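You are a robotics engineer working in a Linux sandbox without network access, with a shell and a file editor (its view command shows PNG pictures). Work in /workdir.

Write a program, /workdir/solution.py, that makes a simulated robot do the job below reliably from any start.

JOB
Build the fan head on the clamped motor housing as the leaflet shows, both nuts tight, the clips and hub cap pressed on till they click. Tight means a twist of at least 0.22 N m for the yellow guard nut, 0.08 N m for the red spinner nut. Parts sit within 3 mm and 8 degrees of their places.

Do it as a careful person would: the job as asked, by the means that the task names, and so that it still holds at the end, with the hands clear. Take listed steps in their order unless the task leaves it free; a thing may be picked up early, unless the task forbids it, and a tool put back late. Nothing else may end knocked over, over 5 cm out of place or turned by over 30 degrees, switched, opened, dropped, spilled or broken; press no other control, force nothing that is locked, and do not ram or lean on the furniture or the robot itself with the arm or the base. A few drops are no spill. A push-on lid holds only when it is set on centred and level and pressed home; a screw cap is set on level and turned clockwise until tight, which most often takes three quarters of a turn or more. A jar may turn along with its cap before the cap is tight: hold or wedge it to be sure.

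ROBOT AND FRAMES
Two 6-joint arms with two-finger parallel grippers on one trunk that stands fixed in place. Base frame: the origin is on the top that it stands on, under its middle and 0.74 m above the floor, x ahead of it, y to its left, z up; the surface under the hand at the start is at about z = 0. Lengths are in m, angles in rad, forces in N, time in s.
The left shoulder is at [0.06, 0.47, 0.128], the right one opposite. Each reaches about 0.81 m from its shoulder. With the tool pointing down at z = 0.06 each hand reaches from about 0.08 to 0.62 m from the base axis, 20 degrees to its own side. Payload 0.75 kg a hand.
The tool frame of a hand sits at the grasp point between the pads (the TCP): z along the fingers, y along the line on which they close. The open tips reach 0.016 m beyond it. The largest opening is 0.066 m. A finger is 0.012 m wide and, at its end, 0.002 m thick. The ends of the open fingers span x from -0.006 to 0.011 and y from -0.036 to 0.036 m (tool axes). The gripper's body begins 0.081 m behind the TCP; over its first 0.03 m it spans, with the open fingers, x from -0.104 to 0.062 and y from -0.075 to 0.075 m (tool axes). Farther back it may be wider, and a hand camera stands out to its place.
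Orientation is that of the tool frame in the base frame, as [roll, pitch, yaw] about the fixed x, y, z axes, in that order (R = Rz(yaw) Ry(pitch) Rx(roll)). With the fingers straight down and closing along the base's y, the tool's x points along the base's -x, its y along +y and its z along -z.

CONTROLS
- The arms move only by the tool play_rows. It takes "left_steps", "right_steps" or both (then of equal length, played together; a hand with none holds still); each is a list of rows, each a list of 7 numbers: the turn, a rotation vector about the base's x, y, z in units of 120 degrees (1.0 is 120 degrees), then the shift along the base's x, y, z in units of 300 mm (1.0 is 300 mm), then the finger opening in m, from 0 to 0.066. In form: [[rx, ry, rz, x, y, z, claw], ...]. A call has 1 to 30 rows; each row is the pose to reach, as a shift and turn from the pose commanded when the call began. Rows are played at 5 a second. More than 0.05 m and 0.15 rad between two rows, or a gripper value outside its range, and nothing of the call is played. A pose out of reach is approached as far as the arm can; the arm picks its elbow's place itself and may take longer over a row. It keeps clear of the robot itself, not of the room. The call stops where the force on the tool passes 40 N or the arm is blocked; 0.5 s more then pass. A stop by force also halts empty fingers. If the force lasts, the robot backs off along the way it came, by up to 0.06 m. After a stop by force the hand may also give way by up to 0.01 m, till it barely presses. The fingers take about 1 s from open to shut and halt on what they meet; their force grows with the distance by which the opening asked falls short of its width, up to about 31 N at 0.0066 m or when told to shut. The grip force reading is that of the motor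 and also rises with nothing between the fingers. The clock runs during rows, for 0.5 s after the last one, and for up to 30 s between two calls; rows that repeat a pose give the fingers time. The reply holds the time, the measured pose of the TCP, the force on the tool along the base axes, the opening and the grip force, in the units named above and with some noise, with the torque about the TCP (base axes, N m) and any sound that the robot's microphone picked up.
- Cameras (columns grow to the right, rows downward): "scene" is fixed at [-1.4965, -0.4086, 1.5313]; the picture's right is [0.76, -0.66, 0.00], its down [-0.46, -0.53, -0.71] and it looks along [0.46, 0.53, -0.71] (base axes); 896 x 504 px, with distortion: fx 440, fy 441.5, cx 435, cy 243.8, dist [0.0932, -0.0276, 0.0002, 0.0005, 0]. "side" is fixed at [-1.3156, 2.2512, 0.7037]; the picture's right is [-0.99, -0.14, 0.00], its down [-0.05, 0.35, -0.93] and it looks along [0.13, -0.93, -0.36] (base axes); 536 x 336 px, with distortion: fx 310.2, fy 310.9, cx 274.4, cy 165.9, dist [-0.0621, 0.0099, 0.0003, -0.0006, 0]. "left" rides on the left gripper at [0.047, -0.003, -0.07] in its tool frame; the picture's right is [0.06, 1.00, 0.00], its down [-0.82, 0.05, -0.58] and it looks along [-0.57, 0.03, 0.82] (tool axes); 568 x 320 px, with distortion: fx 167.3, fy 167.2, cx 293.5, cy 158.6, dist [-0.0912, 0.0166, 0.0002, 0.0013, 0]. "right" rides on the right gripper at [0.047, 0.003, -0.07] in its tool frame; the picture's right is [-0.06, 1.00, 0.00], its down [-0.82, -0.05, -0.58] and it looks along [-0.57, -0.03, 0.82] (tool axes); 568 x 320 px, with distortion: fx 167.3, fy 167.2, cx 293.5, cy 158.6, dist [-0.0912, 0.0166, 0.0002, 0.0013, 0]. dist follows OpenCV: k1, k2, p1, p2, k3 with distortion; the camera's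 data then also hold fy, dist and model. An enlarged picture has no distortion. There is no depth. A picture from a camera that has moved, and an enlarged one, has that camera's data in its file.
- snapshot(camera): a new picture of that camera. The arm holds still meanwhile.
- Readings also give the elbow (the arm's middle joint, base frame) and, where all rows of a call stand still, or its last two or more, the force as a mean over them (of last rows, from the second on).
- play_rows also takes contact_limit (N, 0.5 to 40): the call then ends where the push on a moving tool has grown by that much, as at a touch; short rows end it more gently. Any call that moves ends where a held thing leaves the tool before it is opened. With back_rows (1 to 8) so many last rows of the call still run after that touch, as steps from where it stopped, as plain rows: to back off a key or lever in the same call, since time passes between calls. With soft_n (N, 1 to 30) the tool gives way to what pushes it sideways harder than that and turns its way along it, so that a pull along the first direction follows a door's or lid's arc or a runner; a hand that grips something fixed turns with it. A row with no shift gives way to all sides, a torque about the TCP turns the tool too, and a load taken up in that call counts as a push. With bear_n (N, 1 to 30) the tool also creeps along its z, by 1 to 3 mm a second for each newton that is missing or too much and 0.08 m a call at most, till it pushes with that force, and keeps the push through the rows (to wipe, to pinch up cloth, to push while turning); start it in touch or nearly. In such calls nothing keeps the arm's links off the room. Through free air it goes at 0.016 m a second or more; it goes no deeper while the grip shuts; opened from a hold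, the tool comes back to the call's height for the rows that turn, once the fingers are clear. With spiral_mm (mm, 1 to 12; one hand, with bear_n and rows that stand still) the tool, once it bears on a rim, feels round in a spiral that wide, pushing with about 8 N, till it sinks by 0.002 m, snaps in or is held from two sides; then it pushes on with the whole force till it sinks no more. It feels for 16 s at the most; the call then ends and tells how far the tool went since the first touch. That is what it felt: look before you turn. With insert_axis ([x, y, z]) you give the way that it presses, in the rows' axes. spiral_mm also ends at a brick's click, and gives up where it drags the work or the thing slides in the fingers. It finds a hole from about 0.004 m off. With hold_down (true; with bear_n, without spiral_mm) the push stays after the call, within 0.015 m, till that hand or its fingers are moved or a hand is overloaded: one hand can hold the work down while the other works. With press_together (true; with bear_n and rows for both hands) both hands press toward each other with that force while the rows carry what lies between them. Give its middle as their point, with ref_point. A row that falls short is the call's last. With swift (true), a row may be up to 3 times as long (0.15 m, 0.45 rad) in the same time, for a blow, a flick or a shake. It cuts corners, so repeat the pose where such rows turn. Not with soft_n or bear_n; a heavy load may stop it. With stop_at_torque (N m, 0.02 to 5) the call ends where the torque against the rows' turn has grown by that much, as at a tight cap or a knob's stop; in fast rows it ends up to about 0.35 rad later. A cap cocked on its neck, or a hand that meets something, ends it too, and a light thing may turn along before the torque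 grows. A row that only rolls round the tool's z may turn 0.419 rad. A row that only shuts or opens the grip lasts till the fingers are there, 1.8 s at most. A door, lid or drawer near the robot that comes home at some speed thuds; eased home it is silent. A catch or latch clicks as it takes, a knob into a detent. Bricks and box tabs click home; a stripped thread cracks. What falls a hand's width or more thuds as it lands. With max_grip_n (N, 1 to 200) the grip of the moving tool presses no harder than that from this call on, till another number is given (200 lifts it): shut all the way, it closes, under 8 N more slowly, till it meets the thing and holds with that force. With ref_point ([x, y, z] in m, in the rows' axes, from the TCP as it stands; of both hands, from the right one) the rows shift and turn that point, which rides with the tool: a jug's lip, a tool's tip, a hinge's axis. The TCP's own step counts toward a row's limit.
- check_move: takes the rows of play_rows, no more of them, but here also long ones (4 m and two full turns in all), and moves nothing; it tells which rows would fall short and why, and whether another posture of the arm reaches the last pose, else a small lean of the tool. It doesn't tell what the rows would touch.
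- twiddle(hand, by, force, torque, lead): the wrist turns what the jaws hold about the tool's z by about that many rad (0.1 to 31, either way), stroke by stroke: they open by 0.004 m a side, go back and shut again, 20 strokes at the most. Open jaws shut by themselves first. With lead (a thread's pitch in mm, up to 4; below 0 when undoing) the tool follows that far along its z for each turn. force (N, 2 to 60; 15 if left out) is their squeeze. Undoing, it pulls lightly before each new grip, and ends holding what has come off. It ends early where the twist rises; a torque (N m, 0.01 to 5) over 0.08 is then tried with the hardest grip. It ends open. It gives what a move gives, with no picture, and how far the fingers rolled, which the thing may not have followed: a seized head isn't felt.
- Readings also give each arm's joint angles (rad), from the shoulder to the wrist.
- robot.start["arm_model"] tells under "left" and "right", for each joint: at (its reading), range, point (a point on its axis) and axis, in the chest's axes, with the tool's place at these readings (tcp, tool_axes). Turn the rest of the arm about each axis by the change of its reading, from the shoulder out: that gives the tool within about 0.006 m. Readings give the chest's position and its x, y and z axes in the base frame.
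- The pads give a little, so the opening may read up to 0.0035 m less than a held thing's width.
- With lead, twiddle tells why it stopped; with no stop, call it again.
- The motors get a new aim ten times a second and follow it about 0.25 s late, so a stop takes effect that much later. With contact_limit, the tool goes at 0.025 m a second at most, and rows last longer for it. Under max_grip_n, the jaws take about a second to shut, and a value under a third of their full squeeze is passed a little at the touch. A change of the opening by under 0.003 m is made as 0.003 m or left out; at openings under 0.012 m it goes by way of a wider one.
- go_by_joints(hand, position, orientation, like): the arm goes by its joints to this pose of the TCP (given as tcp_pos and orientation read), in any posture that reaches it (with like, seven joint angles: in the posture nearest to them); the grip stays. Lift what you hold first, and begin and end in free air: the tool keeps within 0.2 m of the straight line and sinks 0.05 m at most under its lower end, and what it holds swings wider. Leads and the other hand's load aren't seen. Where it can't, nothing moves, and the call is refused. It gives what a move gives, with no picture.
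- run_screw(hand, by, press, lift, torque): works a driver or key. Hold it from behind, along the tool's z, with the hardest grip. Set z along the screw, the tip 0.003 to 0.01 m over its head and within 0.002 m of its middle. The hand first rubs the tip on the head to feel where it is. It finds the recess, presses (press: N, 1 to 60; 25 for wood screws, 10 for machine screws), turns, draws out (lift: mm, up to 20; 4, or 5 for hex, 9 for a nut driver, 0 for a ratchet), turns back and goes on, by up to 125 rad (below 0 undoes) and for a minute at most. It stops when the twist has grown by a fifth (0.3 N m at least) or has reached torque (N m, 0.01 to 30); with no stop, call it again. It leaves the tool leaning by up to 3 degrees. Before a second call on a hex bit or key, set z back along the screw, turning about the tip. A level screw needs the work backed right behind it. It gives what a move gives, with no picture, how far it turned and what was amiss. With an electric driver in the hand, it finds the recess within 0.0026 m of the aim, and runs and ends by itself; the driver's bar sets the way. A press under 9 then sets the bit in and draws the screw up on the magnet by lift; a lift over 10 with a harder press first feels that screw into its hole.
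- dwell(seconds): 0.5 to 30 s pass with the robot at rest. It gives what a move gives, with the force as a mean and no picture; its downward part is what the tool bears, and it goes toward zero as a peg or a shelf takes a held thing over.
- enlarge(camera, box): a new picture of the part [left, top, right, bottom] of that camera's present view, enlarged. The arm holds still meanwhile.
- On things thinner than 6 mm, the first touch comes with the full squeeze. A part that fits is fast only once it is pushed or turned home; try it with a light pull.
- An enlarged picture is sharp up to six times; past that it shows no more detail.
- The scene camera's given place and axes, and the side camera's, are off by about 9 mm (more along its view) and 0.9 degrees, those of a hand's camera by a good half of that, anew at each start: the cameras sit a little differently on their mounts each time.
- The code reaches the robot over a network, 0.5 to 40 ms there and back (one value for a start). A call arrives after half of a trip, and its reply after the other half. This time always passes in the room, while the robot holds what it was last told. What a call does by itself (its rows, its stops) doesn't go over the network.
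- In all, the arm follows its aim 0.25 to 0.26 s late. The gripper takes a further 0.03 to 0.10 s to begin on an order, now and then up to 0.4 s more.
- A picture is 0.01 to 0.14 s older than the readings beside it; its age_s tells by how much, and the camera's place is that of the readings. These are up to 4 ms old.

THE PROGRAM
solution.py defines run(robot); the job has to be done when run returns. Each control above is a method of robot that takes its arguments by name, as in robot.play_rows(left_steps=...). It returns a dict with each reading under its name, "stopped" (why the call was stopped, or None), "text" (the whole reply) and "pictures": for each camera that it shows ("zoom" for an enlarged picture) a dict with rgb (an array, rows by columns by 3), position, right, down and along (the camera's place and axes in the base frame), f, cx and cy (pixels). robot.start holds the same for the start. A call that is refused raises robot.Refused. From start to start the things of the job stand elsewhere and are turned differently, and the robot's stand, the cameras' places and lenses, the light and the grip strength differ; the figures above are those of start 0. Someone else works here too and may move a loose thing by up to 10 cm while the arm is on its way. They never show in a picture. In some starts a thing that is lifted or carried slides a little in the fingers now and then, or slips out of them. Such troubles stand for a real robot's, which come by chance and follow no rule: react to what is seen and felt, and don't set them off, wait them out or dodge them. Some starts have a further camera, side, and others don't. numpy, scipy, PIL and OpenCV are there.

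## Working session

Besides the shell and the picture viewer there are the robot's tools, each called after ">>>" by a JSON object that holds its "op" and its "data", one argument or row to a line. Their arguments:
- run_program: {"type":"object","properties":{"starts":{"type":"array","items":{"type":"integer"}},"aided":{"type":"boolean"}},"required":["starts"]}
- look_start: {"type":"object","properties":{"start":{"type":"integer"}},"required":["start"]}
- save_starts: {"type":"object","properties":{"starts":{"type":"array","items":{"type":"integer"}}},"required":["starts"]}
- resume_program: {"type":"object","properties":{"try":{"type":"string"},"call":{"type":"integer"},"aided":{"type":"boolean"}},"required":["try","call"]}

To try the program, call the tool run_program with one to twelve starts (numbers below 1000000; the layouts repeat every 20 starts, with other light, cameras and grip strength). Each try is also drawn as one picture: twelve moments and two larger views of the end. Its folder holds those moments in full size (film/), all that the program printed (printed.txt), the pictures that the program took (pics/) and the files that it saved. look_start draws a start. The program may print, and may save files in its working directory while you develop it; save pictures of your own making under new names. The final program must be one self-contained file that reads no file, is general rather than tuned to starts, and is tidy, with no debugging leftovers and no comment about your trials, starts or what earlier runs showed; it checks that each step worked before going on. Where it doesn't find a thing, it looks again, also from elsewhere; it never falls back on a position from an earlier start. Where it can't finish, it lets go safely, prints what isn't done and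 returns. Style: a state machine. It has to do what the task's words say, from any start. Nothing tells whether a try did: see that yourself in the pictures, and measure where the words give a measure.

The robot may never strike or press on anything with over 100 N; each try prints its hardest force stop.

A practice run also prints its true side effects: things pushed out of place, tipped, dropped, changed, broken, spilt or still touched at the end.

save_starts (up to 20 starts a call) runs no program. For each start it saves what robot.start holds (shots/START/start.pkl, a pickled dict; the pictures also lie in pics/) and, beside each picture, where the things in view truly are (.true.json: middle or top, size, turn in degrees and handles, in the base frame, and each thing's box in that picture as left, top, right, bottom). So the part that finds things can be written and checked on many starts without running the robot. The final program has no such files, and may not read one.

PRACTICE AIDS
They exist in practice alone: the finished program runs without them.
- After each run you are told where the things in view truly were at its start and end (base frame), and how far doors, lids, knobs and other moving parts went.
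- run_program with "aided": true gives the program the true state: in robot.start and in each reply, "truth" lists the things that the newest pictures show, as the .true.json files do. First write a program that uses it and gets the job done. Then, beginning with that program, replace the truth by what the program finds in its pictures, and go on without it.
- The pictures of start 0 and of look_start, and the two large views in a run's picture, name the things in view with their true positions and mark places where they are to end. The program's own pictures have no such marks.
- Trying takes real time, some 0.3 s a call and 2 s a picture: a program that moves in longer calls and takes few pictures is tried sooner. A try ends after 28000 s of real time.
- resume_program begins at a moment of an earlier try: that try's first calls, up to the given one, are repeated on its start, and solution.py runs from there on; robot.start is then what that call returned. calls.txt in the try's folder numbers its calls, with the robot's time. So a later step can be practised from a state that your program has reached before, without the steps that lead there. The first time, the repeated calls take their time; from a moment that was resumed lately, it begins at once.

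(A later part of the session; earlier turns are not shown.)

```bash
cd /workdir && cat src/g_eyes.py src/c_fit.py
```

```text
# ---------------------------------------------------------------- looking

class Eyes:
    """Finds and measures things with the hand cameras."""
    # Lookouts of the left hand (x, y, facing, lean), mirrored for the right; they are tried a round at a time.
    LOOKOUTS = [[(0.27, 0.10, 0.0, 0.5), (0.20, 0.20, 0.0, 0.0), (0.37, 0.27, 0.0, 0.0), (0.30, 0.10, -1.57, 0.0)],
                [(0.30, 0.32, 1.4, 0.0), (0.22, 0.30, -1.57, 0.0), (0.36, 0.10, 0.0, 0.15), (0.25, 0.16, -0.4, 0.65)]]
    LOOKOUT_HEIGHT = 0.28
    # How far a held part may move: along the pads, across them and up, then about these axes (nan: by its sag).
    GRIPPED = (0.0007, 0.0007, 0.0004, 0.004, 0.004, 0.04)
    STAYED = (0.00015, 0.00015, 0.00015, 0.003, 0.003, 0.004)
    SLID = (0.0006, 0.0003, 0.002, math.nan, 0.025, 0.06)
    KNOCKED = (0.0015, 0.0003, 0.002, math.nan, 0.1, 0.06)

    def __init__(self, bench):
        self.bench, self.world = bench, bench.world
        self.rounds = list(self.LOOKOUTS)

    def start_afresh(self):
        """Forgets everything, as one thing may have been taken for another, and will search from other places first."""
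        self.world.discard()
        self.rounds.reverse()
        for part in self.bench.parts:
            part.thing = None

    def hiders(self, arm, view, subject, margin=0.0):
        """Tests for the points, in the camera's axes, that the fingers, a held part or other things hide."""
        camera = view.camera
        blocks = [(Fingers(view.opening), arm.calibration.mount, 0.0006 + margin / 2)]
        blocks += [(other.shape, other.back @ camera, margin) for other in self.bench.obstacles(subject)]
        if arm.held and arm.held.part is not subject:
            blocks.append((arm.held.shape, inverse(arm.held.in_camera), margin))
        return [lambda spots, shape=shape, back=back, extra=extra: shape.hide(back[:3, 3], apply(back, spots), extra)
                for shape, back, extra in blocks]

    def sight(self, arm, part, guesses):
        """Fits the part to one new close-up, from each guess (its frame in the camera's axes, and the spread)."""
        hiders, pixels = self.hiders(arm, arm.lens, part), []
        for frame, spread in guesses:
            edges = Edges(arm.lens, part.shape, frame, hiders)
            play = 2.5 * np.sqrt(np.einsum('ijk,kl,ijl->ij', edges.motion, spread, edges.motion)) + 3
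            pixels += [edges.pixels - play, edges.pixels + play] * (len(edges) >= 10)
        if not pixels:
            return []
        zoom = EDGE_NOISE * length(guesses[0][0][:3, 3]) / arm.lens.focal[0] / part.shape.rough
        view = arm.close_up(np.vstack(pixels), zoom)
        hiders = self.hiders(arm, view, part)
        sightings = [Sighting(view, part.shape, frame, spread, hiders) for frame, spread in guesses]
        return [sighting for sighting in sightings if sighting.convincing]

    def record(self, sighting, thing):
        self.world.record(sighting, thing)
        self.world.solve()

    def look(self, arm, part):
        """Measures a resting part from where the hand is; tells whether it was seen where it should be."""
        sightings = self.sight(arm, part, [self.world.expect(arm.lens, part.thing)])
        if sightings:
            self.record(sightings[0], part.thing)
        return bool(sightings)

    def find(self, arm, part):
        """The same for a loose part, which may be a little off where it was."""
        if self.look(arm, part):
            return True
        self.bench.loosen(part)
        return self.look(arm, part)

    def face(self, arm, part, height, swing):
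        """Takes the camera to where it sees the part's top, `swing` aside from the handiest direction."""
        frame = part.thing.frame
        x, y = -frame[:2, 2]
        facing = math.atan2(y, x) if math.hypot(x, y) > 0.25 else arm.polar(frame)[1]
        self.bench.travel(arm, self.bench.viewpoint(arm, apply(frame, UP * part.shape.top), height, facing + swing), arm.OPEN)

    def circle(self, arm, part, height, swings):
        """Looks at the part from several sides; yields from each whether it was seen."""
        for swing in swings:
            self.face(arm, part, height, swing)
            yield self.look(arm, part)

    def inspect(self, arm, part):
        """Looks at the part from where the hand is and, if need be, from two other sides."""
        return self.look(arm, part) or any(self.circle(arm, part, 0.06, (0.9, -0.9)))

    def sight_fingers(self, arm):
        frame, spread = self.world.expect(arm.lens, None)
        fingers = Fingers(arm.width)
        pixels = Edges(arm.lens, fingers, frame).pixels
        return Sighting(arm.close_up(np.vstack([pixels - 12, pixels + 12])), fingers, frame, spread)

    def look_at_fingers(self, arm):
        """Finds how the camera sits on the hand; where the fingers do not stand out clearly, tries from elsewhere."""
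        sightings = [self.sight_fingers(arm)]
        for tool in [tool for other, tool in self.lookouts(None) if other is arm][1:5]:
            if sightings[-1].share > 0.96:
                break
            self.bench.make_way(arm)
            self.bench.travel(arm, tool, arm.OPEN)
            sightings.append(self.sight_fingers(arm))
        best = max(sightings, key=lambda sighting: sighting.share)
        if not best.certain:
            raise Trouble(f'the {arm.side} camera does not see the fingers')
        self.record(best, None)

    def regard(self, arm, *changes):
        """Measures the held part anew; of the ways in which it may have moved, a later one has to fit clearly better."""
        held = arm.held
        tool = inverse(held.in_tool)
        pads = apply(tool, (0.003, 0, Fingers.tip - held.shape.hold.depth / 2))
        carry = carry_step(level_pose(*pads, math.atan2(-tool[0, 1], tool[1, 1])))
        spreads = [np.diag(np.where(np.isnan(change), held.shape.hold.sag, change)) ** 2 for change in changes]
        best = None
        for sighting in self.sight(arm, held.part, [(held.in_camera, carry @ spread @ carry.T) for spread in spreads]):
            if best is None or sighting.count > 1.15 * best.count + 2:
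                best = sighting
        if best:
            held.in_camera = best.frame
        return best is not None

    def spot(self, arm, view, part):
        """Looks closely at the places where a whole picture hints at the part; tells whether one of them is it."""
        shape, others = part.shape, self.bench.obstacles(part)
        chart = Chart(view, shape.cue, shape.cue.height, self.hiders(arm, view, part, 0.004))
        places = (place for _, place in chart.peaks(np.clip(shape.size, 0.02, 0.06))
                  if clearance(np.array([[*place, 0.005]]), others) > 0.002)
        for x, y in itertools.islice(places, 3):
            frames = [level_pose(x, y, 0, yaw) for yaw in shape.turns()]
            sightings = self.sight(arm, part, [self.world.expect_at(arm.lens, frame, 0.002 + 0.06 * shape.size, 0.1) for frame in frames])
            best = max(sightings, key=lambda sighting: sighting.share * sighting.count, default=None)
            if best and best.certain:
                seen, eye = best.in_base, best.view.camera[:3, 3]
                foot = eye + (seen[:3, 3] - eye) * eye[2] / (eye[2] - seen[2, 3])
                if clearance(foot[None] + UP * 0.005, others) > 0.004:
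                    self.bench.put(part, level_pose(*foot, yaw_of(seen)), shift=0.05)
                    self.record(best, part.thing)
                    return True
        return False

    def hints(self, arm, view, part):
        """The likeliest ways and points at which a whole picture hints at a fallen part, on the bench or on something."""
        others, hiders, rated = self.bench.obstacles(part), self.hiders(arm, view, part, 0.004), []
        for fall, rise in itertools.product(part.shape.falls, (0.0, 0.03, 0.065, 0.1)):
            for score, place in Chart(view, fall.cue, fall.cue.height + rise, hiders).peaks(0.04):
                gap = clearance(np.array([[*place, rise + 0.008]]), others, 1.0)
                if gap < part.shape.size if rise else gap > 0.005:
                    likelihood = score - 4 * length(place - part.last_seen[:2]) ** 2 - 0.03 * rise / part.shape.size
                    rated.append((likelihood, fall, np.r_[place, fall.cue.height + rise]))
        return [hint for _, *hint in sorted(rated, key=RATING, reverse=True)[:5]]

    def sight_askew(self, arm, part, fall, hint, guesses=()):
        reach = (part.shape.size + 0.7 * part.shape.top) * np.vstack([np.eye(3), -np.eye(3)])
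        view = arm.close_up(arm.lens.project(apply(inverse(arm.lens.camera), hint) + reach))
        return fit_askew(view, part.shape, fall, hint, guesses, self.hiders(arm, view, part))

    def hunt(self, arm, view, part):
        """Like `spot`, for a part that has fallen and may lie askew."""
        fits = []
        for fall, hint in self.hints(arm, view, part):
            fits.append((self.sight_askew(arm, part, fall, hint), fall))
            if fits[-1][0].certain:
                break
        best, fall = max(fits, key=lambda fit: fit[0].merit, default=(None, None))
        return best is not None and best.share > 0.45 and self.confirm(arm, part, fall, best.in_base)

    def confirm(self, arm, part, fall, frame):
        """Makes out from three sides how a fallen part lies that seems to be near `frame`; tells whether it is there."""
        shape, fits = part.shape, []
        self.bench.put(part, frame)
        for swing in (0.0, 0.9, -0.9):
            self.face(arm, part, 0.07 + 0.6 * shape.size, swing)
            frames = [part.thing.frame @ level_pose(0, 0, 0, yaw) for yaw in shape.turns()]
            fits.append(self.sight_askew(arm, part, fall, apply(part.thing.frame, UP * fall.cue.height), frames))
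            fits.sort(key=lambda fit: (fit.certain, fit.merit), reverse=True)
            if not fits[0].convincing:
                break
            self.bench.put(part, fits[0].in_base, rise=0.02, tilt=0.1)
        if fits[0].certain:
            self.record(fits[0], part.thing)
            checks = [Sighting(fit.view, shape, *self.world.expect(fit.view, part.thing), self.hiders(arm, fit.view, part)) for fit in fits[1:]]
            agreeing = [check for check in checks if check.convincing]
            for check in agreeing:
                self.record(check, part.thing)
            if agreeing:
                return True
        part.thing = None
        return False

    def lookouts(self, near):
        """Arms and poses to search from; those round the point `near` come first."""
        if near is not None:
            target = near * [1, 1, 0]
            arm = self.bench.nearest_arm(target)
            for swing in (0.0, 1.5, -1.5):
                yield arm, self.bench.viewpoint(arm, target, 0.26, arm.polar(pose(target))[1] + swing, slant=0.28)
        arms = sorted(self.bench.arms, key=lambda arm: abs(arm.tool[1, 3]))
        for lookouts in self.rounds:
            for arm in arms:
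                side = np.sign(arm.chain.shoulder[1])
                for x, y, facing, lean in lookouts:
                    yield arm, arm.eased(tool_pose((x, side * y, self.LOOKOUT_HEIGHT), side * facing, lean))
            arms.reverse()

    def search_seat(self, part):
        """Looks whether a part that was lost near its seat has stayed there."""
        seat, mouth = part.seat, part.shape.fit.mouth
        if length((part.last_seen - seat[:3, 3])[:2]) < 0.03 and part.last_seen[2] > 0.04:
            arm = min(self.bench.arms, key=lambda arm: length(arm.tool[:3, 3] - seat[:3, 3]))
            self.bench.mate(part, raised(seat, mouth / 2), rise=mouth / 3, tilt=0.1)
            if not (self.confirm(arm, part, part.shape.falls[0], part.thing.frame) if part.fallen else self.inspect(arm, part)):
                part.thing, part.last_seen = None, part.last_seen * [1, 1, 0]

    def search(self, parts):
        """Looks from one place after another till all these parts are found."""
        for part in parts:
            if part.thing is None and part.last_seen is not None and part.base and part.base.thing:
                self.search_seat(part)
        parts = [part for part in parts if part.thing is None]
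        if not parts:
            return
        for arm, tool in self.lookouts(parts[0].last_seen):
            self.bench.make_way(arm)
            self.bench.travel(arm, tool, opening=arm.OPEN)
            view, missed = arm.picture(), set()
            for part in parts:
                seek = self.hunt if part.fallen else self.spot
                if part.thing is None and part.shape.name not in missed and not seek(arm, view, part):
                    missed.add(part.shape.name)
            if not missed:
                return
        for part in parts:
            if part.thing is None and part.last_seen is not None:
                part.lose(part.last_seen)
        raise Trouble('not found: ' + ', '.join(sorted(missed)))

    def calibrate(self, arm, housing, guards):
        """Looks at the housing and the nearest guard from several sides, which tells how the arm truly stands."""
        guard = min(guards, key=lambda part: length(part.thing.position - arm.chain.shoulder))
        self.bench.make_way(arm)
        seen = 0
        for part, height, swing in ((guard, 0.15, 0), (housing, 0.12, -0.9), (housing, 0.08, 0.9), (guard, 0.11, 1.2), (guard, 0.11, -1.2)):
            target = part.thing.position + UP * part.shape.top / 2
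            self.bench.travel(arm, self.bench.viewpoint(arm, target, height, arm.polar(pose(target))[1] + swing))
            seen += self.look(arm, guard) + self.look(arm, housing)
        return seen >= 5

# ---------------------------------------------------------------- fitting shapes to pictures

def colour_map(rgb, kind):
    """Per pixel, how much there is of what an edge of this kind encloses."""
    if kind == 'any':
        return np.log(rgb + 15)
    if kind == 'white':
        return np.log(rgb[..., 2] + 25)
    if kind == 'bright':
        return np.log(rgb.sum(-1) / 3 + 20) * 1.5
    if kind == 'dark':
        return -np.log(rgb.max(-1) + 15)
    if kind == 'pale':
        return colour_map(rgb, 'grey') * np.clip((rgb.min(-1) - 50) / 35, 0, 1) * np.clip(2 - 2 * colour_map(rgb, 'teal'), 0, 1)
    red, green, blue = np.moveaxis(rgb / (rgb.sum(-1, keepdims=True) + 15), -1, 0)
    amount, low, high = {
        'blue': lambda: (blue - np.maximum(red, green), -0.05, 0.16),
        'teal': lambda: (np.minimum(green, blue) - red, -0.08, 0.12),
        'red': lambda: (red - green - 1.5 * np.abs(green - blue), 0.06, 0.34),
        'grey': lambda: (blue - red, -0.19, -0.05),
        'yellow': lambda: (np.minimum(red, green) - blue, 0.11, 0.26),
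        'brass': lambda: (np.minimum(red, green) - blue, 0.10, 0.24)}[kind]()
    return np.clip((amount - low) / (high - low), 0, 1)


def drop(inner, outer, kind):
    """How well two values of a colour map, on either side of an edge, suit an edge of this kind."""
    return 0.7 * np.linalg.norm(inner - outer, axis=-1) if kind == 'any' else inner - outer


class Edges:
    """The edge points of a shape that a view should show, with the shape at `frame` in the camera's axes."""

    def __init__(self, view, shape, frame, hiders=()):
        eye = inverse(frame)[:3, 3]
        outline = Outline(eye)
        shape.draw(outline)
        points, along, outward, kinds, seen = outline.arrays()
        spots = apply(frame, points)
        seen = seen & ~behind_cylinders(shape.solids, eye, points)
        self.drawn = int(seen.sum())
        seen &= spots[:, 2] > 0.4 * np.abs(spots[:, :2]).max(1)
        for hider in hiders:
            seen &= ~hider(spots)
        self.index = np.flatnonzero(seen & view.inside(view.project(spots), 4))
        self.points, self.kinds = points[self.index], kinds[self.index]
        self.pixels = view.project(spots[self.index])
        tangent = view.project(apply(frame, self.points + along[self.index] * 1e-4)) - self.pixels
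        normal = tangent[:, ::-1] * [1, -1] / (np.linalg.norm(tangent, axis=1)[:, None] + 1e-12)
        outer = view.project(apply(frame, self.points + outward[self.index] * 1e-4)) - self.pixels
        self.normals = normal * np.where(np.sum(normal * outer, 1) < 0, -1, 1)[:, None]
        self.motion = np.stack([view.project(apply(nudged(frame, step * 1e-4), self.points)) - self.pixels
                                for step in np.eye(6)], -1) / 1e-4
        self.slopes = np.einsum('ij,ijk->ik', self.normals, self.motion)

    def __len__(self):
        return len(self.index)

    def agreement(self, view, steps, blur):
        """For each candidate step of the shape, how well the picture's edges lie under the outline."""
        total = np.zeros(len(steps))
        for kind in set(self.kinds):
            mine = self.kinds == kind
            image = view.smoothed(kind, blur)
            spots = self.pixels[mine] + np.einsum('ijk,lk->lij', self.motion[mine], steps)
            reach = self.normals[mine] * max(1.5, 1.2 * blur)
            drops = drop(view.sample(spots - reach, image), view.sample(spots + reach, image), kind)
            total += (np.tanh(drops / 0.3) * view.inside(spots)).sum(1)
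        return total / len(self)

    def locate(self, view, reach):
        """Offsets along the normals at which the picture has these edges, and which were found."""
        offsets = np.arange(-reach - 4, reach + 4.01, 0.5)
        across = self.normals[:, ::-1] * [1, -1]
        spots = self.pixels[:, None] + offsets[:, None] * self.normals[:, None]
        profiles = sum(view.sample(spots + shift * across[:, None]) for shift in (-1.5, -0.5, 0.5, 1.5)) / 4
        drops = np.zeros((len(self), len(offsets) - 16))
        for kind in set(self.kinds):
            amounts = colour_map(profiles[self.kinds == kind], kind)
            drops[self.kinds == kind] = drop(amounts[:, 5:-11], amounts[:, 11:-5], kind)
        best = np.argmax(np.tanh(drops / 0.6) * np.exp(-0.35 * (offsets[8:-8] / reach) ** 2), 1)
        rows = np.arange(len(self))
        window = profiles[rows[:, None], best[:, None] + np.arange(17)]
        contrast = window[:, 3] - window[:, 13]
        levels = np.einsum('ijk,ik->ij', window, contrast)
        slope = (levels[:, :-2] - levels[:, 2:])[:, 3:12]
        weight = np.maximum(slope - 0.5 * slope.max(1, keepdims=True), 0) + 1e-9
        found = (drops[rows, best] > 0.1) & (best > 0) & (best < drops.shape[1] - 1)
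        return offsets[8 + best] + weight @ np.arange(-2, 2.01, 0.5) / weight.sum(1), found


class Sighting:
    """A shape fitted to one view: its frame in the camera's axes, and what the edges tell about it."""

    def __init__(self, view, shape, guess, spread, hiders=()):
        self.view, self.shape, self.frame = view, shape, guess
        self.share, self.count, self.drawn = 0.0, 0, 0
        self.information, self.pull = np.zeros((6, 6)), np.zeros(6)
        self.search(spread, hiders)
        self.refine(guess, np.linalg.inv(spread + 1e-12 * np.eye(6)), hiders)

    @property
    def convincing(self):
        return self.share > 0.55 and self.count >= 14

    @property
    def certain(self):
        """Good enough to tell a thing that was not known to be there."""
        return self.share > self.shape.sure and self.count > 0.4 * self.drawn

    @property
    def in_base(self):
        return self.view.camera @ self.frame

    @property
    def merit(self):
        return self.share ** 2 * self.count / max(self.drawn, 1)

    def search(self, spread, hiders):
        """Coarse to fine, along the few motions that shift the outline most."""
        for _ in range(6):
            edges = Edges(self.view, self.shape, self.frame, hiders)
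            if len(edges) < 6:
                return
            root = np.linalg.cholesky(spread + 1e-14 * np.eye(6))
            _, sizes, modes = np.linalg.svd(edges.slopes @ root / math.sqrt(len(edges)), full_matrices=False)
            if sizes[0] < 0.8:
                return
            blur = 1.0
            while np.prod(2 * np.floor(3 * sizes / blur) + 1) > 4000:
                blur *= math.sqrt(2)
            ticks = [np.arange(-(3 * size // blur), 3 * size // blur + 1) * blur / max(size, 1e-9) for size in sizes]
            grid = np.stack(np.meshgrid(*ticks), -1).reshape(-1, 6)
            grid = grid[np.sum(grid ** 2, 1) <= 11]
            steps = grid @ modes @ root.T
            score = edges.agreement(self.view, steps, blur) - 0.004 * np.sum(grid ** 2, 1)
            self.frame = nudged(self.frame, steps[np.argmax(score)])
            if blur == 1.0:
                return
            left = root @ modes.T * np.minimum(1, 0.8 * blur / np.maximum(sizes, 1e-9))
            spread = left @ left.T

    def refine(self, guess, stiffness, hiders):
        for reach, tolerance in ((5, 3.0), (3, 2.0), (3, 1.5), (2.5, 1.5)):
            edges = Edges(self.view, self.shape, self.frame, hiders)
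            if len(edges) < 6:
                return
            offsets, found = edges.locate(self.view, reach)
            so_far, step = step_between(guess, self.frame), np.zeros(6)
            for _ in range(4):
                misses = offsets - edges.slopes @ step
                weights = found * np.maximum(1 - (misses / tolerance) ** 2, 0) ** 2
                weighted = edges.slopes.T * weights / EDGE_NOISE ** 2 * min(1.0, 60 / len(edges))
                information = weighted @ edges.slopes
                step = np.linalg.solve(information + stiffness, weighted @ offsets - stiffness @ so_far)
            self.frame = nudged(self.frame, step)
        misses = offsets - edges.slopes @ step
        good = found & (np.abs(misses) < 1.2)
        self.edges, self.offsets, self.good = edges, offsets, good
        self.count, self.share, self.drawn = int(good.sum()), float(good.mean()), edges.drawn
        self.information, self.pull = information, weighted @ misses


def fit_askew(view, shape, fall, hint, guesses, hiders):
    """Fits a fallen shape whose cue is near the point `hint`: from many guesses, then from near the best fits."""
    chance, pivot = np.random.default_rng(0), pose(UP * fall.cue.height)
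    doubts = np.array([0.05 * shape.size + 0.002] * 3 + [0.1, 0.1, 0.2])

    def fit(frame, scale):
        """From a frame with its origin on the cue; a picture tells least about the distance."""
        spread, ray = np.diag(doubts ** 2), frame[:3, 3] @ frame[:3, :3] / length(frame[:3, 3])
        spread[:3, :3] += 0.01 ** 2 * np.outer(ray, ray)
        return Sighting(view, shape, frame @ inverse(pivot), scale ** 2 * carry_step(pivot) @ spread @ carry_step(pivot).T, hiders)

    back = inverse(view.camera)
    fits = [fit(back @ guess @ pivot, 0.6) for guess in guesses]
    fits += [fit(back @ pose(hint + chance.normal(0, 1.5 * doubts[:3]), attitude), 1.0) for attitude in fall.attitudes]
    for _ in range(6):
        fits = sorted(fits, key=MERIT)[-5:]
        fits += [fit(nudged(best.frame @ pivot, chance.normal(0, doubts * [0.5, 0.5, 1, 1, 1, 2.5])), 0.6) for best in fits * 6]
    return max(fits, key=MERIT)


class Chart:
    """The bench top seen from above, for finding where a picture hints at a shape."""
    CELL = 0.003
    X, Y = np.meshgrid(np.arange(-0.12, 0.74, CELL), np.arange(-0.62, 0.62, CELL), indexing='ij')

    def __init__(self, view, cue, height, hiders):
        spots = apply(inverse(view.camera), np.c_[self.X.ravel(), self.Y.ravel(), np.full(self.X.size, height)])
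        pixels = view.project(spots)
        seen = (spots[:, 2] > 0.5 * np.abs(spots[:, :2]).max(1)) & view.inside(pixels)
        for hider in hiders:
            seen[seen] = ~hider(spots[seen])
        seen = seen.reshape(self.X.shape).astype(np.float32)
        amount = view.sample(pixels.reshape(*self.X.shape, 2), view.smoothed(cue.kind, 0.5)) * seen
        ticks = np.arange(-84, 85) * self.CELL
        self.score = np.zeros(self.X.shape)
        for area, weight in cue.stencil(*np.meshgrid(ticks, ticks, indexing='ij')):
            kernel = (area / area.sum()).astype(np.float32)
            cover, total = (cv2.filter2D(image, -1, kernel, borderType=cv2.BORDER_CONSTANT) for image in (seen, amount))
            self.score += np.where(cover > 0.5, weight * total / np.maximum(cover, 0.5), -1)

    def peaks(self, apart):
        """The best scores and their places, best first."""
        score = self.score.copy()
        while score.max() > 0.22:
            best = np.unravel_index(np.argmax(score), score.shape)
            yield score[best], np.array([self.X[best], self.Y[best]])
            score[np.hypot(self.X - self.X[best], self.Y - self.Y[best]) < apart] = 0
```

```bash
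cd /workdir && cat src/h_plan.py src/d_world.py
```

```text
# ---------------------------------------------------------------- choosing parts, arms and grips

class Station:
    """A place where a part is taken or left, with what stands round it and the height that it is come to from."""
    LEANS = (0.0, 0.15, -0.15, 0.3, -0.3, 0.45, -0.45, 0.62, -0.62)
    STEEP_LEANS = (0.72, -0.72, -0.82, 0.95, -0.95)     # to reach under the fan, or to right what lies on its side
    FACINGS = 24

    def __init__(self, shape, frame, obstacles, mishaps=(), seat=False):
        self.shape, self.frame, self.seat = shape, frame, seat
        self.mishaps = [tool for tool in mishaps if length(tool[:3, 3] - frame[:3, 3]) < shape.size + shape.top + 0.04]
        middle = apply(frame, [UP * shape.top / 2])
        self.obstacles = [other for other in obstacles if clearance(middle, [other]) > 0]
        self.hull = Fingers(shape.hold.width + 0.006 if seat else shape.hold.opening).hull()
        self.rise = shape.fit.clear + 0.004 if seat else 0.02
        self.known = {}

    def grips(self):
        """Poses of the tool, in the part's frame, that grip it. A nut's upright grip has it on the wrist's axis."""
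        hold = self.shape.hold
        corners = [(x, 0, Fingers.tip) for x in (Fingers.far, Fingers.near)]
        for lean in self.LEANS + (() if self.seat else self.STEEP_LEANS):
            pad = np.array([0.0 if self.shape.fit.thread and not lean else 0.0033, 0, Fingers.tip - hold.depth / 2])
            tool = tool_pose((0, 0, 0), 0.0, lean)
            tool[:3, 3] = -apply(tool, pad) * [1, 1, 0] + UP * (hold.floor - apply(tool, corners)[:, 2].min())
            for facing in np.arange(self.FACINGS) * 2 * math.pi / self.FACINGS:
                if not (hold.out and abs(wrap(facing - math.pi / 4, math.pi / 2)) < 0.3):
                    for side in (-1, 1) if hold.out else (0,):
                        yield lean, side, facing, level_pose(0, 0, 0, facing) @ tool @ pose((0, side * hold.out, 0))

    def touches(self):
        """Poses of the tool, in the part's frame, with the shut finger tips on its top; their long edge stays level."""
        for lean in (0.0, 0.06, -0.06, 0.12, -0.12, 0.2, -0.2):
            tool = pose(rotation=pointing_down(0.0) @ turn([lean, 0, 0]))
            tool[:3, 3] = UP * self.shape.top - apply(tool, (Fingers.middle, -0.01 * tool[2, 1], Fingers.tip))
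            for facing in np.arange(self.FACINGS) * 2 * math.pi / self.FACINGS:
                yield abs(lean), level_pose(0, 0, 0, facing) @ tool

    def strain(self, arm, tool):
        strain = arm.strain(tool)
        if strain == math.inf:
            return strain
        shun = sum(3 * math.exp(-3 * length(step_between(mishap, tool)[3:]) ** 2) for mishap in self.mishaps)
        return max(strain, arm.strain(raised(tool, self.rise))) + 12 * (1 + tool[2, 2]) + shun

    def access(self, tool):
        """The gap left on the way to this pose, and for how far that way has to run along the fingers, under something."""
        points = apply(tool, self.hull)
        gap = min(clearance(points + UP * 0.002, self.obstacles), points[self.hull[:, 2] < -0.02, 2].min(), 10 * points[:, 2].min())
        best = (min(gap, headroom(points, self.obstacles)) if gap > 0.001 else gap, 0.0)
        for depth in () if self.seat or tool[2, 2] < -0.95 else (0.045, 0.075):
            if gap > 0.001 and best[0] < min(gap, 0.006):
                drawn = [points - tool[:3, 2] * (depth - short) for short in (0.03, 0.015, 0.0)]
                gap = min(gap, 0.006, clearance(np.vstack(drawn), self.obstacles))
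                best = max(best, (min(gap, headroom(drawn[-1], self.obstacles)), depth), key=RATING)
        return best

    def crowding(self, tool):
        gap = self.access(tool)[0]
        return 5 * math.exp(-gap / 0.005) if gap > 0.001 else math.inf

    def easiest(self, arm, options):
        """Of options (kind, tool pose, choice), the effort and choice of each kind's easiest."""
        best = {}
        for strain, kind, tool, choice in sorted(((self.strain(arm, option[1]), *option) for option in options), key=RATING):
            to_beat = best.get(kind, (math.inf,))[0]
            if strain + 0.2 < to_beat:
                effort = strain + self.crowding(tool)
                if effort < to_beat:
                    best[kind] = effort, choice
        return best

    def ways(self, arm, keyed):
        """The easiest grip of each kind; grips of one kind differ only by a turn that the part may be given."""
        if (arm, keyed) not in self.known:
            self.known[arm, keyed] = self.easiest(arm, [
                ((lean, side, keyed and round(wrap(facing + 0.001, keyed), 2)), self.frame @ grip, grip)
                for lean, side, facing, grip in self.grips() if not (lean and self.seat and self.shape.fit.thread)])
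        return self.known[arm, keyed]

    def best_turn(self, arm):
        """The effort and turn with which the arm best leaves here what it holds."""
        period = self.seat and self.shape.keyed or 2 * math.pi / self.FACINGS
        turns = [level_pose(0, 0, 0, period * i) for i in range(round(2 * math.pi / period))]
        options = [(None, self.frame @ turned @ inverse(arm.held.in_tool), turned) for turned in turns]
        return self.easiest(arm, options).get(None, (math.inf, None))


class Move:
    """Taking a part with one arm and grip from one station to another; with no source, pushing it where it is."""

    def __init__(self, effort=math.inf, part=None, arm=None, grip=None, source=None, station=None):
        self.effort, self.part, self.arm, self.grip, self.source, self.station = effort, part, arm, grip, source, station

    def depth(self):
        return self.source.access(self.source.frame @ self.grip)[1] if self.source else 0.0

    def short_of_grip(self, distance):
        """The pose of the tool this far above its grip, or back along the fingers if the part lies under something."""
        tool = self.part.thing.frame @ self.grip
        along_pads = UP - tool[:3, 1] * tool[2, 1]
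        return self.arm.eased(withdrawn(tool, distance) if self.depth else pose(along_pads * distance) @ tool)

    def __lt__(self, other):
        return self.effort < other.effort


class Planner:
    DETOUR = 4.0    # effort of setting a part down and gripping it anew
    SPOTS = [(x, y) for x in np.arange(0.10, 0.5, 0.04) for y in np.arange(-0.36, 0.37, 0.04)]

    def __init__(self, bench):
        self.bench = bench

    def scene(self, part):
        """What stands on the bench when this part's turn has come."""
        earlier = [other for other in self.bench.parts if other.step < part.step and not other.mounted]
        return self.bench.obstacles(part, *earlier) + [Obstacle(other.shape, other.seat) for other in earlier]

    def source(self, part, later=False):
        return Station(part.shape, part.thing.frame, self.scene(part) if later else self.bench.obstacles(part), part.mishaps)

    def seat(self, part):
        return Station(part.shape, part.seat, self.scene(part), part.mishaps, seat=True)

    def ease(self, station):
        """The effort of the easiest grip there."""
        return min((effort for arm in self.bench.arms for effort, _ in station.ways(arm, None).values()), default=math.inf)

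    def route(self, part, source, station):
        keyed = part.shape.keyed if station.seat else None
        moves = [Move(effort + station.ways(arm, keyed)[kind][0], part, arm, grip, source, station)
                 for arm in self.bench.arms for kind, (effort, grip) in source.ways(arm, keyed).items()
                 if kind in station.ways(arm, keyed)]
        return min(moves, default=Move())

    def spots(self, part, arms):
        """Free places on the bench, now and later; those that the given arms reach best come first."""
        shape, obstacles = part.shape, self.bench.obstacles(part) + self.scene(part)
        ring = np.array([heading(angle) * shape.size + UP * z for angle in np.arange(0, 6.28, 0.4) for z in (0.005, 0.05, 0.09)])
        rated = []
        for spot in self.SPOTS:
            gap = clearance(ring + [*spot, 0], obstacles, 0.07)
            if gap > 0.03 and clearance(np.array([[*spot, 0.005]]), obstacles, 2 * shape.size) > shape.size:
                reaches = [length(spot - arm.chain.shoulder[:2]) for arm in arms]
                rated.append((sum(max(0, reach - 0.5, 0.34 - reach) for reach in reaches) - gap, spot))
        return [Station(shape, level_pose(*spot, 0), obstacles) for _, spot in sorted(rated, key=RATING)[:8]]

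    def detour(self, part, source, seat):
        """The best move to a free place from which the part can then be taken to its seat."""
        takers, givers = ([arm for arm in self.bench.arms if station.ways(arm, None)] for station in (source, seat))
        teams = [[arm] for arm in takers if arm in givers] or [self.bench.arms]
        best = Move()
        for team in teams if takers else []:
            for station in self.spots(part, team)[:8 // len(teams)]:
                move = self.route(part, source, station)
                if move < best:
                    move.effort += self.DETOUR + self.route(part, station, seat).effort
                    best = min(best, move)
        return best

    def thrust(self, part, seat):
        """The most upright way to bear on the part."""
        options = [(lean, part.thing.frame @ touch, touch) for lean, touch in seat.touches()]
        return min((Move(effort + 15 * lean, part, arm, touch, None, seat) for arm in self.bench.arms
                    for lean, (effort, touch) in seat.easiest(arm, options).items()), default=Move())

    def plan(self, part):
        source, seat = self.source(part), self.seat(part)
        if part.shape.fit.snaps and part.sits(0.004):
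            return self.thrust(part, seat)
        move = self.route(part, source, seat)
        return move if move.effort < self.ease(source) + self.DETOUR + 1 else min(move, self.detour(part, source, seat))

    def allot(self, parts):
        """Gives like parts those of their bases that suit them best; returns the part to take next."""
        lodged = [part for part in parts if part.lodged]
        if lodged or len(parts) == 1:
            return (lodged or parts)[0]
        bases, seats = [part.base for part in parts], [self.seat(part) for part in parts]
        efforts = [[min(self.route(part, source, seat).effort, 2 * self.DETOUR) + length((source.frame - seat.frame)[:2, 3]) ** 2
                    for seat in seats] for part, source in zip(parts, map(self.source, parts))]
        order = min(itertools.permutations(range(len(parts))), key=lambda order: sum(row[i] for row, i in zip(efforts, order)))
        for part, i in zip(parts, order):
            part.base = bases[i]
        return min(((row[i], part) for part, row, i in zip(parts, efforts, order)), key=RATING)[1]

    def clear_up(self, parts):
        """A move for one of these parts that would be hard to get at when its turn has come, if there is one."""
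        for part in parts:
            source = self.source(part)
            if self.ease(self.source(part, later=True)) > self.ease(source) + self.DETOUR / 2:
                move = self.detour(part, source, self.seat(part))
                if move.part:
                    return move
        return None

    def stowage(self, arm):
        """The best free place to set down what the arm holds."""
        options = [(station.best_turn(arm)[0], station) for station in self.spots(arm.held.part, [arm])]
        effort, station = min(options, key=RATING, default=(math.inf, None))
        if effort == math.inf:
            raise Trouble(f'there is no free place for the {arm.held.shape.name}')
        return station

# ---------------------------------------------------------------- what is known about arms and things

class Unknown:
    """A few numbers that the pictures are to tell, with how far off they may be at first."""

    def __init__(self, sigma):
        self.sigma = np.array(sigma, float)
        self.value = np.zeros(len(sigma))
        self.index = None


class Thing(Unknown):
    """A shape that rests near the frame `anchor`, on the bench or on the thing `base`."""

    def __init__(self, shape, anchor, base=None, shift=0.02, spin=0.2, rise=0.0002, tilt=0.001):
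        super().__init__([shift, shift, rise, tilt, tilt, spin if shape.period else 1e-5])
        self.shape, self.anchor, self.base = shape, anchor, base

    @property
    def frame(self):
        own = nudged(self.anchor, self.value)
        return own if self.base is None else self.base.frame @ own

    @property
    def stack(self):
        return [self] + ([] if self.base is None else self.base.stack)

    @property
    def position(self):
        return self.frame[:3, 3]


class Calibration(Unknown):
    """How an arm truly differs from its readings: joint offsets, camera mount, and the stand of its foot."""

    def __init__(self, start, side):
        super().__init__([0.025, 0.01, 0.01, 0.07, 0.045, 0.07] + [0.003, 0.003, 0.007, 0.005, 0.005, 0.005]
                         + [0.005, 0.005, 0.004, 0.006, 0.006])
        self.chain = Chain(start, side)
        self.drawn_mount = inverse(tool_reading(start, side)) @ camera_pose(start['pictures'][side])

    @property
    def mount(self):
        return nudged(self.drawn_mount, self.value[6:12])

    @property
    def stand(self):
        return nudged(pose(self.chain.shoulder), np.r_[self.value[12:], 0]) @ pose(-self.chain.shoulder)

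    def tool(self, angles):
        return self.stand @ self.chain.forward(angles + self.value[:6])[0]

    def angles_for(self, tool, near):
        angles = self.chain.solve(inverse(self.stand) @ tool, near + self.value[:6])
        return None if angles is None else angles - self.value[:6]

    def camera(self, angles):
        """The camera's pose, and how it moves in its own axes with each of the unknowns."""
        tool, jacobian, _ = self.chain.forward(angles + self.value[:6])
        mount = self.mount
        camera = self.stand @ tool @ mount
        back = tool[:3, :3].T
        joints = carry_step(inverse(mount)) @ np.vstack([back @ jacobian[:3], back @ jacobian[3:]])
        stand = carry_step(inverse(camera) @ pose(self.chain.shoulder))[:, :5]
        return camera, np.hstack([joints, np.eye(6), stand])


class World:
    """Weighs all sightings together to place the things and to calibrate the arms."""
    VIEW_NOISE = np.diag([0.00015] * 3 + [0.0006] * 3) ** 2
    SHAPE_NOISE = np.diag([0.0001] * 3 + [0.003] * 3) ** 2

    def __init__(self):
        self.unknowns, self.records = [], []
        self.covariance = np.zeros((0, 0))

    def admit(self, unknown):
        known, more = len(self.covariance), len(unknown.sigma)
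        unknown.index = np.arange(known, known + more)
        self.unknowns.append(unknown)
        self.covariance = np.pad(self.covariance, (0, more))
        self.covariance[unknown.index, unknown.index] = unknown.sigma ** 2
        return unknown

    def linearise(self, calibration, angles, thing):
        """The thing's frame in the camera's axes (the tool's, if there is no thing), its slopes and its noise."""
        if thing is None:
            frame = inverse(calibration.mount)
            return frame, -carry_step(calibration.mount), calibration.index[6:12], self.SHAPE_NOISE * 0.25
        camera, slopes = calibration.camera(angles)
        back = inverse(thing.frame)
        carry = carry_step(back @ camera)
        slopes = np.hstack([-carry @ slopes, np.eye(6)] + [carry_step(back @ base.frame) for base in thing.stack[1:]])
        index = np.concatenate([unknown.index for unknown in (calibration, *thing.stack)])
        return inverse(back @ camera), slopes, index, carry @ self.VIEW_NOISE @ carry.T + self.SHAPE_NOISE

    def expect(self, view, thing):
        """Where the view should show the thing, and how uncertain that is."""
        frame, slopes, index, noise = self.linearise(view.calibration, view.angles, thing)
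        return frame, slopes @ self.covariance[np.ix_(index, index)] @ slopes.T + noise

    def expect_at(self, view, frame, shift, spin):
        """The same for a new thing at `frame`, which this very view hints at to within `shift`."""
        camera, slopes = view.calibration.camera(view.angles)
        frame = inverse(camera) @ frame
        slopes, index = carry_step(inverse(frame)) @ slopes, view.calibration.index
        spread = slopes @ self.covariance[np.ix_(index, index)] @ slopes.T + np.diag([1, 1, 0.001, 0.005, 0.005, spin]) ** 2
        across = np.linalg.svd(inverse(frame)[None, :3, 3])[2][1:] @ np.eye(3, 6)
        gain = spread @ across.T @ np.linalg.inv(across @ spread @ across.T + shift ** 2 * np.eye(2))
        spread = spread - gain @ across @ spread
        return frame, (spread + spread.T) / 2

    def record(self, sighting, thing):
        view = sighting.view
        noise = self.linearise(view.calibration, view.angles, thing)[3]
        soften = np.linalg.inv(np.eye(6) + sighting.information @ noise)
        self.records.append((view.calibration, view.angles, thing, sighting.frame,
                             soften @ sighting.information, soften @ sighting.pull))

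    def discard(self):
        """Drops all that has been seen."""
        self.records = []
        self.solve()

    def solve(self):
        sigma = np.concatenate([unknown.sigma for unknown in self.unknowns])
        for attempt in range(6):
            hessian = np.diag(sigma ** -2.0)
            gradient = -np.concatenate([unknown.value for unknown in self.unknowns]) / sigma ** 2
            for calibration, angles, thing, seen, information, pull in self.records:
                frame, slopes, index, _ = self.linearise(calibration, angles, thing)
                miss = step_between(frame, seen)
                weight = 1 / (1 + miss @ information @ miss / 40) if attempt else 1.0
                hessian[np.ix_(index, index)] += weight * slopes.T @ information @ slopes
                gradient[index] += weight * slopes.T @ (information @ miss + pull)
            self.covariance = np.linalg.inv(hessian * sigma * sigma[:, None]) * sigma * sigma[:, None]
            step = self.covariance @ gradient
            for unknown in self.unknowns:
                unknown.value += step[unknown.index]
            if attempt and np.abs(step).max() < 0.002:
                break
```

```bash
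cd /workdir && cat dev/drop.py; tail -5 solution.py; grep -n "^DROP_SETS" solution.py
```

```text
# ---- practice drops: the fingers open somewhere along the carry
DROP = dict(armed=None, todo=None)
def _plan_drops():
    rng = np.random.default_rng(int(abs(ROBOT.start['left_tcp_pos'][0]) * 1e4) + int(abs(ROBOT.start['right_tcp_pos'][1]) * 1e4) * 7 + int(ROBOT.start['pictures']['left']['f'] * 100) + DROP_SEED)
    DROP['rng'] = rng
    DROP['todo'] = list(DROP_SETS[rng.integers(len(DROP_SETS))])
_carry = Job.carry
def _dcarry(j):
    if DROP['todo'] is None: _plan_drops()
    if j.move.station.seat and j.part.shape.name in DROP['todo']:
        DROP['todo'].remove(j.part.shape.name)
        way = length((j.arm.tool @ j.arm.held.in_tool - j.part.seat)[:2, 3])
        DROP['armed'] = (j, min(DROP['rng'].uniform(*DROP_RANGE[j.part.shape.name]), way - 0.01))
    return _carry(j)
_dcarry.__name__ = 'carry'; Job.carry = _dcarry
_pget = Proxy.__getattr__
def _dget(s, name):
    call = _pget(s, name)
    if name != 'play_rows' or not DROP['armed']: return call
    def dcall(**k):
        j, dist = DROP['armed']; arm = j.arm; key = arm.side + '_steps'
        if key not in k or not arm.held: return call(**k)
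        rows = k[key]; off = arm.tool[:3, 3] - arm.commanded[:3, 3]
        ds = [length((apply(pose(arm.commanded[:3, 3] + off * [0, 0, 1] + np.array(r[3:6]) * 0.3, turn(np.array(r[:3]) * 2 * math.pi / 3) @ arm.commanded[:3, :3]), arm.held.in_tool[:3, 3]) - j.part.seat[:3, 3])[:2]) for r in rows]
        hit = [i for i, d in enumerate(ds) if d < dist]
        if not hit and len(rows) >= 20: return call(**k)
        i = hit[0] if hit else len(rows) - 1
        DROP['armed'] = None; wide = min(0.066, arm.width + 0.012)
        rows = [list(r) for r in (rows + [rows[-1]] * 3)[:i + 3]]
        for r in rows[max(i - 1, 0):]: r[6] = wide
        call(**{key: rows})
        r = dict(call(**{key: [[0.0] * 6 + [0.0]] * 3})); r['stopped'] = 'practice drop'
        log('DROP', j.part.shape.name, 'at %.0f mm' % (ds[i] * 1e3), 'row', i, len(ds))
        return r
    return dcall
Proxy.__getattr__ = _dget
if DROP_ONLY_LOOK:
    def _look_only(j):
        if j.move is None: return _recover(j)
        arm = j.arm; frame = arm.tool @ arm.held.in_tool if arm.held else None
        if frame is None or arm.held.fills(arm.width): return _recover(j)
        arm.held = None; arm.set_fingers(arm.OPEN); arm.glide(arm.eased(raised(arm.tool, 0.04)))
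        target = frame[:3, 3] * [1, 1, 0] + UP * 0.08; views = []
        for swing in (0.0, 1.5, -1.5):
            j.bench.travel(arm, j.bench.viewpoint(arm, target, 0.21, arm.polar(pose(target))[1] + swing, slant=0.3), arm.OPEN)
            whole = shot(arm, 'fall')
            ring = np.array([target + heading(a) * 0.19 for a in np.arange(0, 6.3, 0.5)])
            near = arm.close_up(whole.project(apply(inverse(whole.camera), ring)))
            px = whole.project(apply(inverse(whole.camera), target))
            for v in (whole, near): v.rgb = v.rgb.astype(np.uint8); v.maps = {}
            views.append((whole, near))
        checkpoint((j, frame, views), 'fall')
        return None
    _recover = Job.recover; _look_only.__name__ = 'recover'; Job.recover = _look_only
            for v in (whole, near): v.rgb = v.rgb.astype(np.uint8); v.maps = {}
            views.append((whole, near))
        checkpoint((j, frame, views), 'fall')
        return None
    _recover = Job.recover; _look_only.__name__ = 'recover'; Job.recover = _look_only
2396:DROP_SETS, DROP_ONLY_LOOK, DROP_SEED = [[M,R,T,F]], False, 1
```

>>> {"op": "run_program", "data": {
  "starts": [22,28,43,146]
}}

```text
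start 22: the program ran to its end; ended at 5673 s after 869 calls; force stops 0; side effects: none; picture: runs/052_start22/film.png
truly, at the start (base frame, m): fan motor middle [0.288, 0.03, 0.039], turned -92.0 degrees; grey rear guard middle [0.325, 0.212, 0.022], turned -80.0 degrees; teal rotor middle [0.568, 0.205, 0.01], turned -68.0 degrees; white front guard middle [0.24, -0.183, 0.026], turned -105.0 degrees; yellow guard nut middle [0.383, 0.406, 0.007], turned 177.0 degrees; red spinner nut middle [0.475, 0.024, 0.008], turned 63.0 degrees; teal hub cap middle [0.249, -0.384, 0.007], turned 146.0 degrees; blue guard clip middle [0.27, 0.071, 0.007], turned 153.0 degrees; blue guard clip middle [0.375, -0.337, 0.007], turned -163.0 degrees; blue guard clip middle [0.441, -0.107, 0.007], turned 149.0 degrees; blue guard clip middle [0.37, -0.442, 0.007], turned 129.0 degrees; leaflet middle [0.631, -0.196, 0.133], turned -88.0 degrees
truly, at the end (base frame, m): 
carry: the right arm was stopped on its way
carry: the left arm was stopped on its way
carry: the left arm was stopped on its way
choose: not found: teal rotor
choose: not found: teal rotor
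choose: not found: teal rotor
Not mounted: teal rotor, red spinner nut, white front guard, blue guard clip, blue guard clip, blue guard clip, blue guard clip, teal hub cap

start 28: the program ran to its end; ended at 1787 s after 739 calls; force stops 0; side effects: fh rear was dropped, not set down; fh front was dropped, not set down; fh motor was dropped, not set down; picture: runs/052_start28/film.png
truly, at the start (base frame, m): fan motor middle [0.481, 0.32, 0.039], turned 31.0 degrees; grey rear guard middle [0.191, 0.078, 0.022], turned 159.0 degrees; teal rotor middle [0.554, 0.215, 0.01], turned 92.0 degrees; white front guard middle [0.282, -0.198, 0.026], turned -120.0 degrees; yellow guard nut middle [0.318, 0.33, 0.007], turned -160.0 degrees; red spinner nut middle [0.442, -0.374, 0.008], turned 125.0 degrees; teal hub cap middle [0.302, -0.368, 0.007], turned 86.0 degrees; blue guard clip middle [0.479, -0.415, 0.007], turned 85.0 degrees; blue guard clip middle [0.511, -0.263, 0.007], turned 44.0 degrees; leaflet middle [0.679, -0.174, 0.133], turned -92.0 degrees
truly, at the end (base frame, m): fan motor middle [0.36, -0.019, 0.087], turned 86.0 degrees; grey rear guard middle [0.36, -0.02, 0.092], turned -180.0 degrees; teal rotor middle [0.366, -0.015, 0.106], turned 69.0 degrees; white front guard middle [0.36, -0.021, 0.127], turned 0.0 degrees; yellow guard nut middle [0.36, -0.02, 0.081], turned 76.0 degrees; teal hub cap middle [0.36, -0.021, 0.148], turned 47.0 degrees; blue guard clip middle [0.284, 0.055, 0.112], turned -112.0 degrees; blue guard clip middle [0.436, 0.056, 0.112], turned 64.0 degrees; leaflet middle [0.679, -0.174, 0.133], turned -92.0 degrees
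carry: the left arm was stopped on its way
carry: the fan motor is not in the fingers
insert: the fan motor does not go on
verify: the fan motor is not where it was left
carry: the left arm was stopped on its way
carry: the left arm was stopped on its way
carry: the right arm was stopped on its way
The fan head is built.

start 43: the program ran to its end; ended at 337 s after 113 calls; force stops 0; side effects: none; picture: runs/052_start43/film.png
truly, at the start (base frame, m): fan motor middle [0.353, 0.388, 0.039], turned 150.0 degrees; grey rear guard middle [0.198, 0.183, 0.022], turned -85.0 degrees; teal rotor middle [0.416, 0.208, 0.01], turned -64.0 degrees; white front guard middle [0.213, -0.157, 0.026], turned 158.0 degrees; yellow guard nut middle [0.507, 0.358, 0.007], turned 177.0 degrees; red spinner nut middle [0.489, 0.03, 0.008], turned -97.0 degrees; teal hub cap middle [0.424, -0.381, 0.007], turned 108.0 degrees; blue guard clip middle [0.41, -0.084, 0.007], turned 87.0 degrees; blue guard clip middle [0.392, -0.161, 0.007], turned 151.0 degrees; blue guard clip middle [0.218, 0.048, 0.007], turned -102.0 degrees; blue guard clip middle [0.456, -0.129, 0.007], turned -9.0 degrees; leaflet middle [0.634, -0.09, 0.133], turned -90.0 degrees
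truly, at the end (base frame, m): fan motor middle [0.365, 0.208, 0.014], turned -165.0 degrees; grey rear guard middle [0.198, 0.183, 0.022], turned -85.0 degrees; teal rotor middle [0.439, 0.241, 0.01], turned -77.0 degrees; white front guard middle [0.213, -0.157, 0.026], turned 158.0 degrees; yellow guard nut middle [0.507, 0.358, 0.007], turned 177.0 degrees; red spinner nut middle [0.489, 0.03, 0.008], turned -97.0 degrees; teal hub cap middle [0.424, -0.381, 0.007], turned 108.0 degrees; blue guard clip middle [0.41, -0.084, 0.007], turned 87.0 degrees; blue guard clip middle [0.392, -0.161, 0.007], turned 151.0 degrees; blue guard clip middle [0.218, 0.048, 0.007], turned -102.0 degrees; blue guard clip middle [0.456, -0.129, 0.007], turned -9.0 degrees
carry: the left arm was stopped on its way
choose: the left arm cannot reach a place on its way
choose: no hand can take the fan motor to its seat
choose: the right arm has no free way
Not mounted: fan motor, grey rear guard, yellow guard nut, teal rotor, red spinner nut, white front guard, blue guard clip, blue guard clip, blue guard clip, blue guard clip, teal hub cap

start 146: the program ran to its end; ended at 2023 s after 448 calls; force stops 0; side effects: none; picture: runs/052_start146/film.png
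truly, at the start (base frame, m): fan motor middle [0.388, 0.262, 0.039], turned 109.0 degrees; grey rear guard middle [0.178, 0.159, 0.022], turned 0.0 degrees; teal rotor middle [0.522, 0.259, 0.01], turned -150.0 degrees; white front guard middle [0.253, -0.174, 0.026], turned 68.0 degrees; yellow guard nut middle [0.49, 0.404, 0.007], turned -171.0 degrees; red spinner nut middle [0.458, -0.158, 0.008], turned -112.0 degrees; teal hub cap middle [0.248, -0.396, 0.007], turned -152.0 degrees; blue guard clip middle [0.435, -0.005, 0.007], turned 117.0 degrees; blue guard clip middle [0.474, 0.064, 0.007], turned -28.0 degrees; blue guard clip middle [0.389, 0.012, 0.007], turned -105.0 degrees; blue guard clip middle [0.542, -0.333, 0.007], turned 69.0 degrees; leaflet middle [0.636, -0.089, 0.133], turned -90.0 degrees
truly, at the end (base frame, m): 
carry: the left arm was stopped on its way
carry: the left arm was stopped on its way
carry: the left arm was stopped on its way
choose: the right arm has no free way
choose: no hand can take the teal rotor to its seat
choose: the right arm has no free way
Not mounted: teal rotor, red spinner nut, white front guard, blue guard clip, blue guard clip, blue guard clip, blue guard clip, teal hub cap
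```

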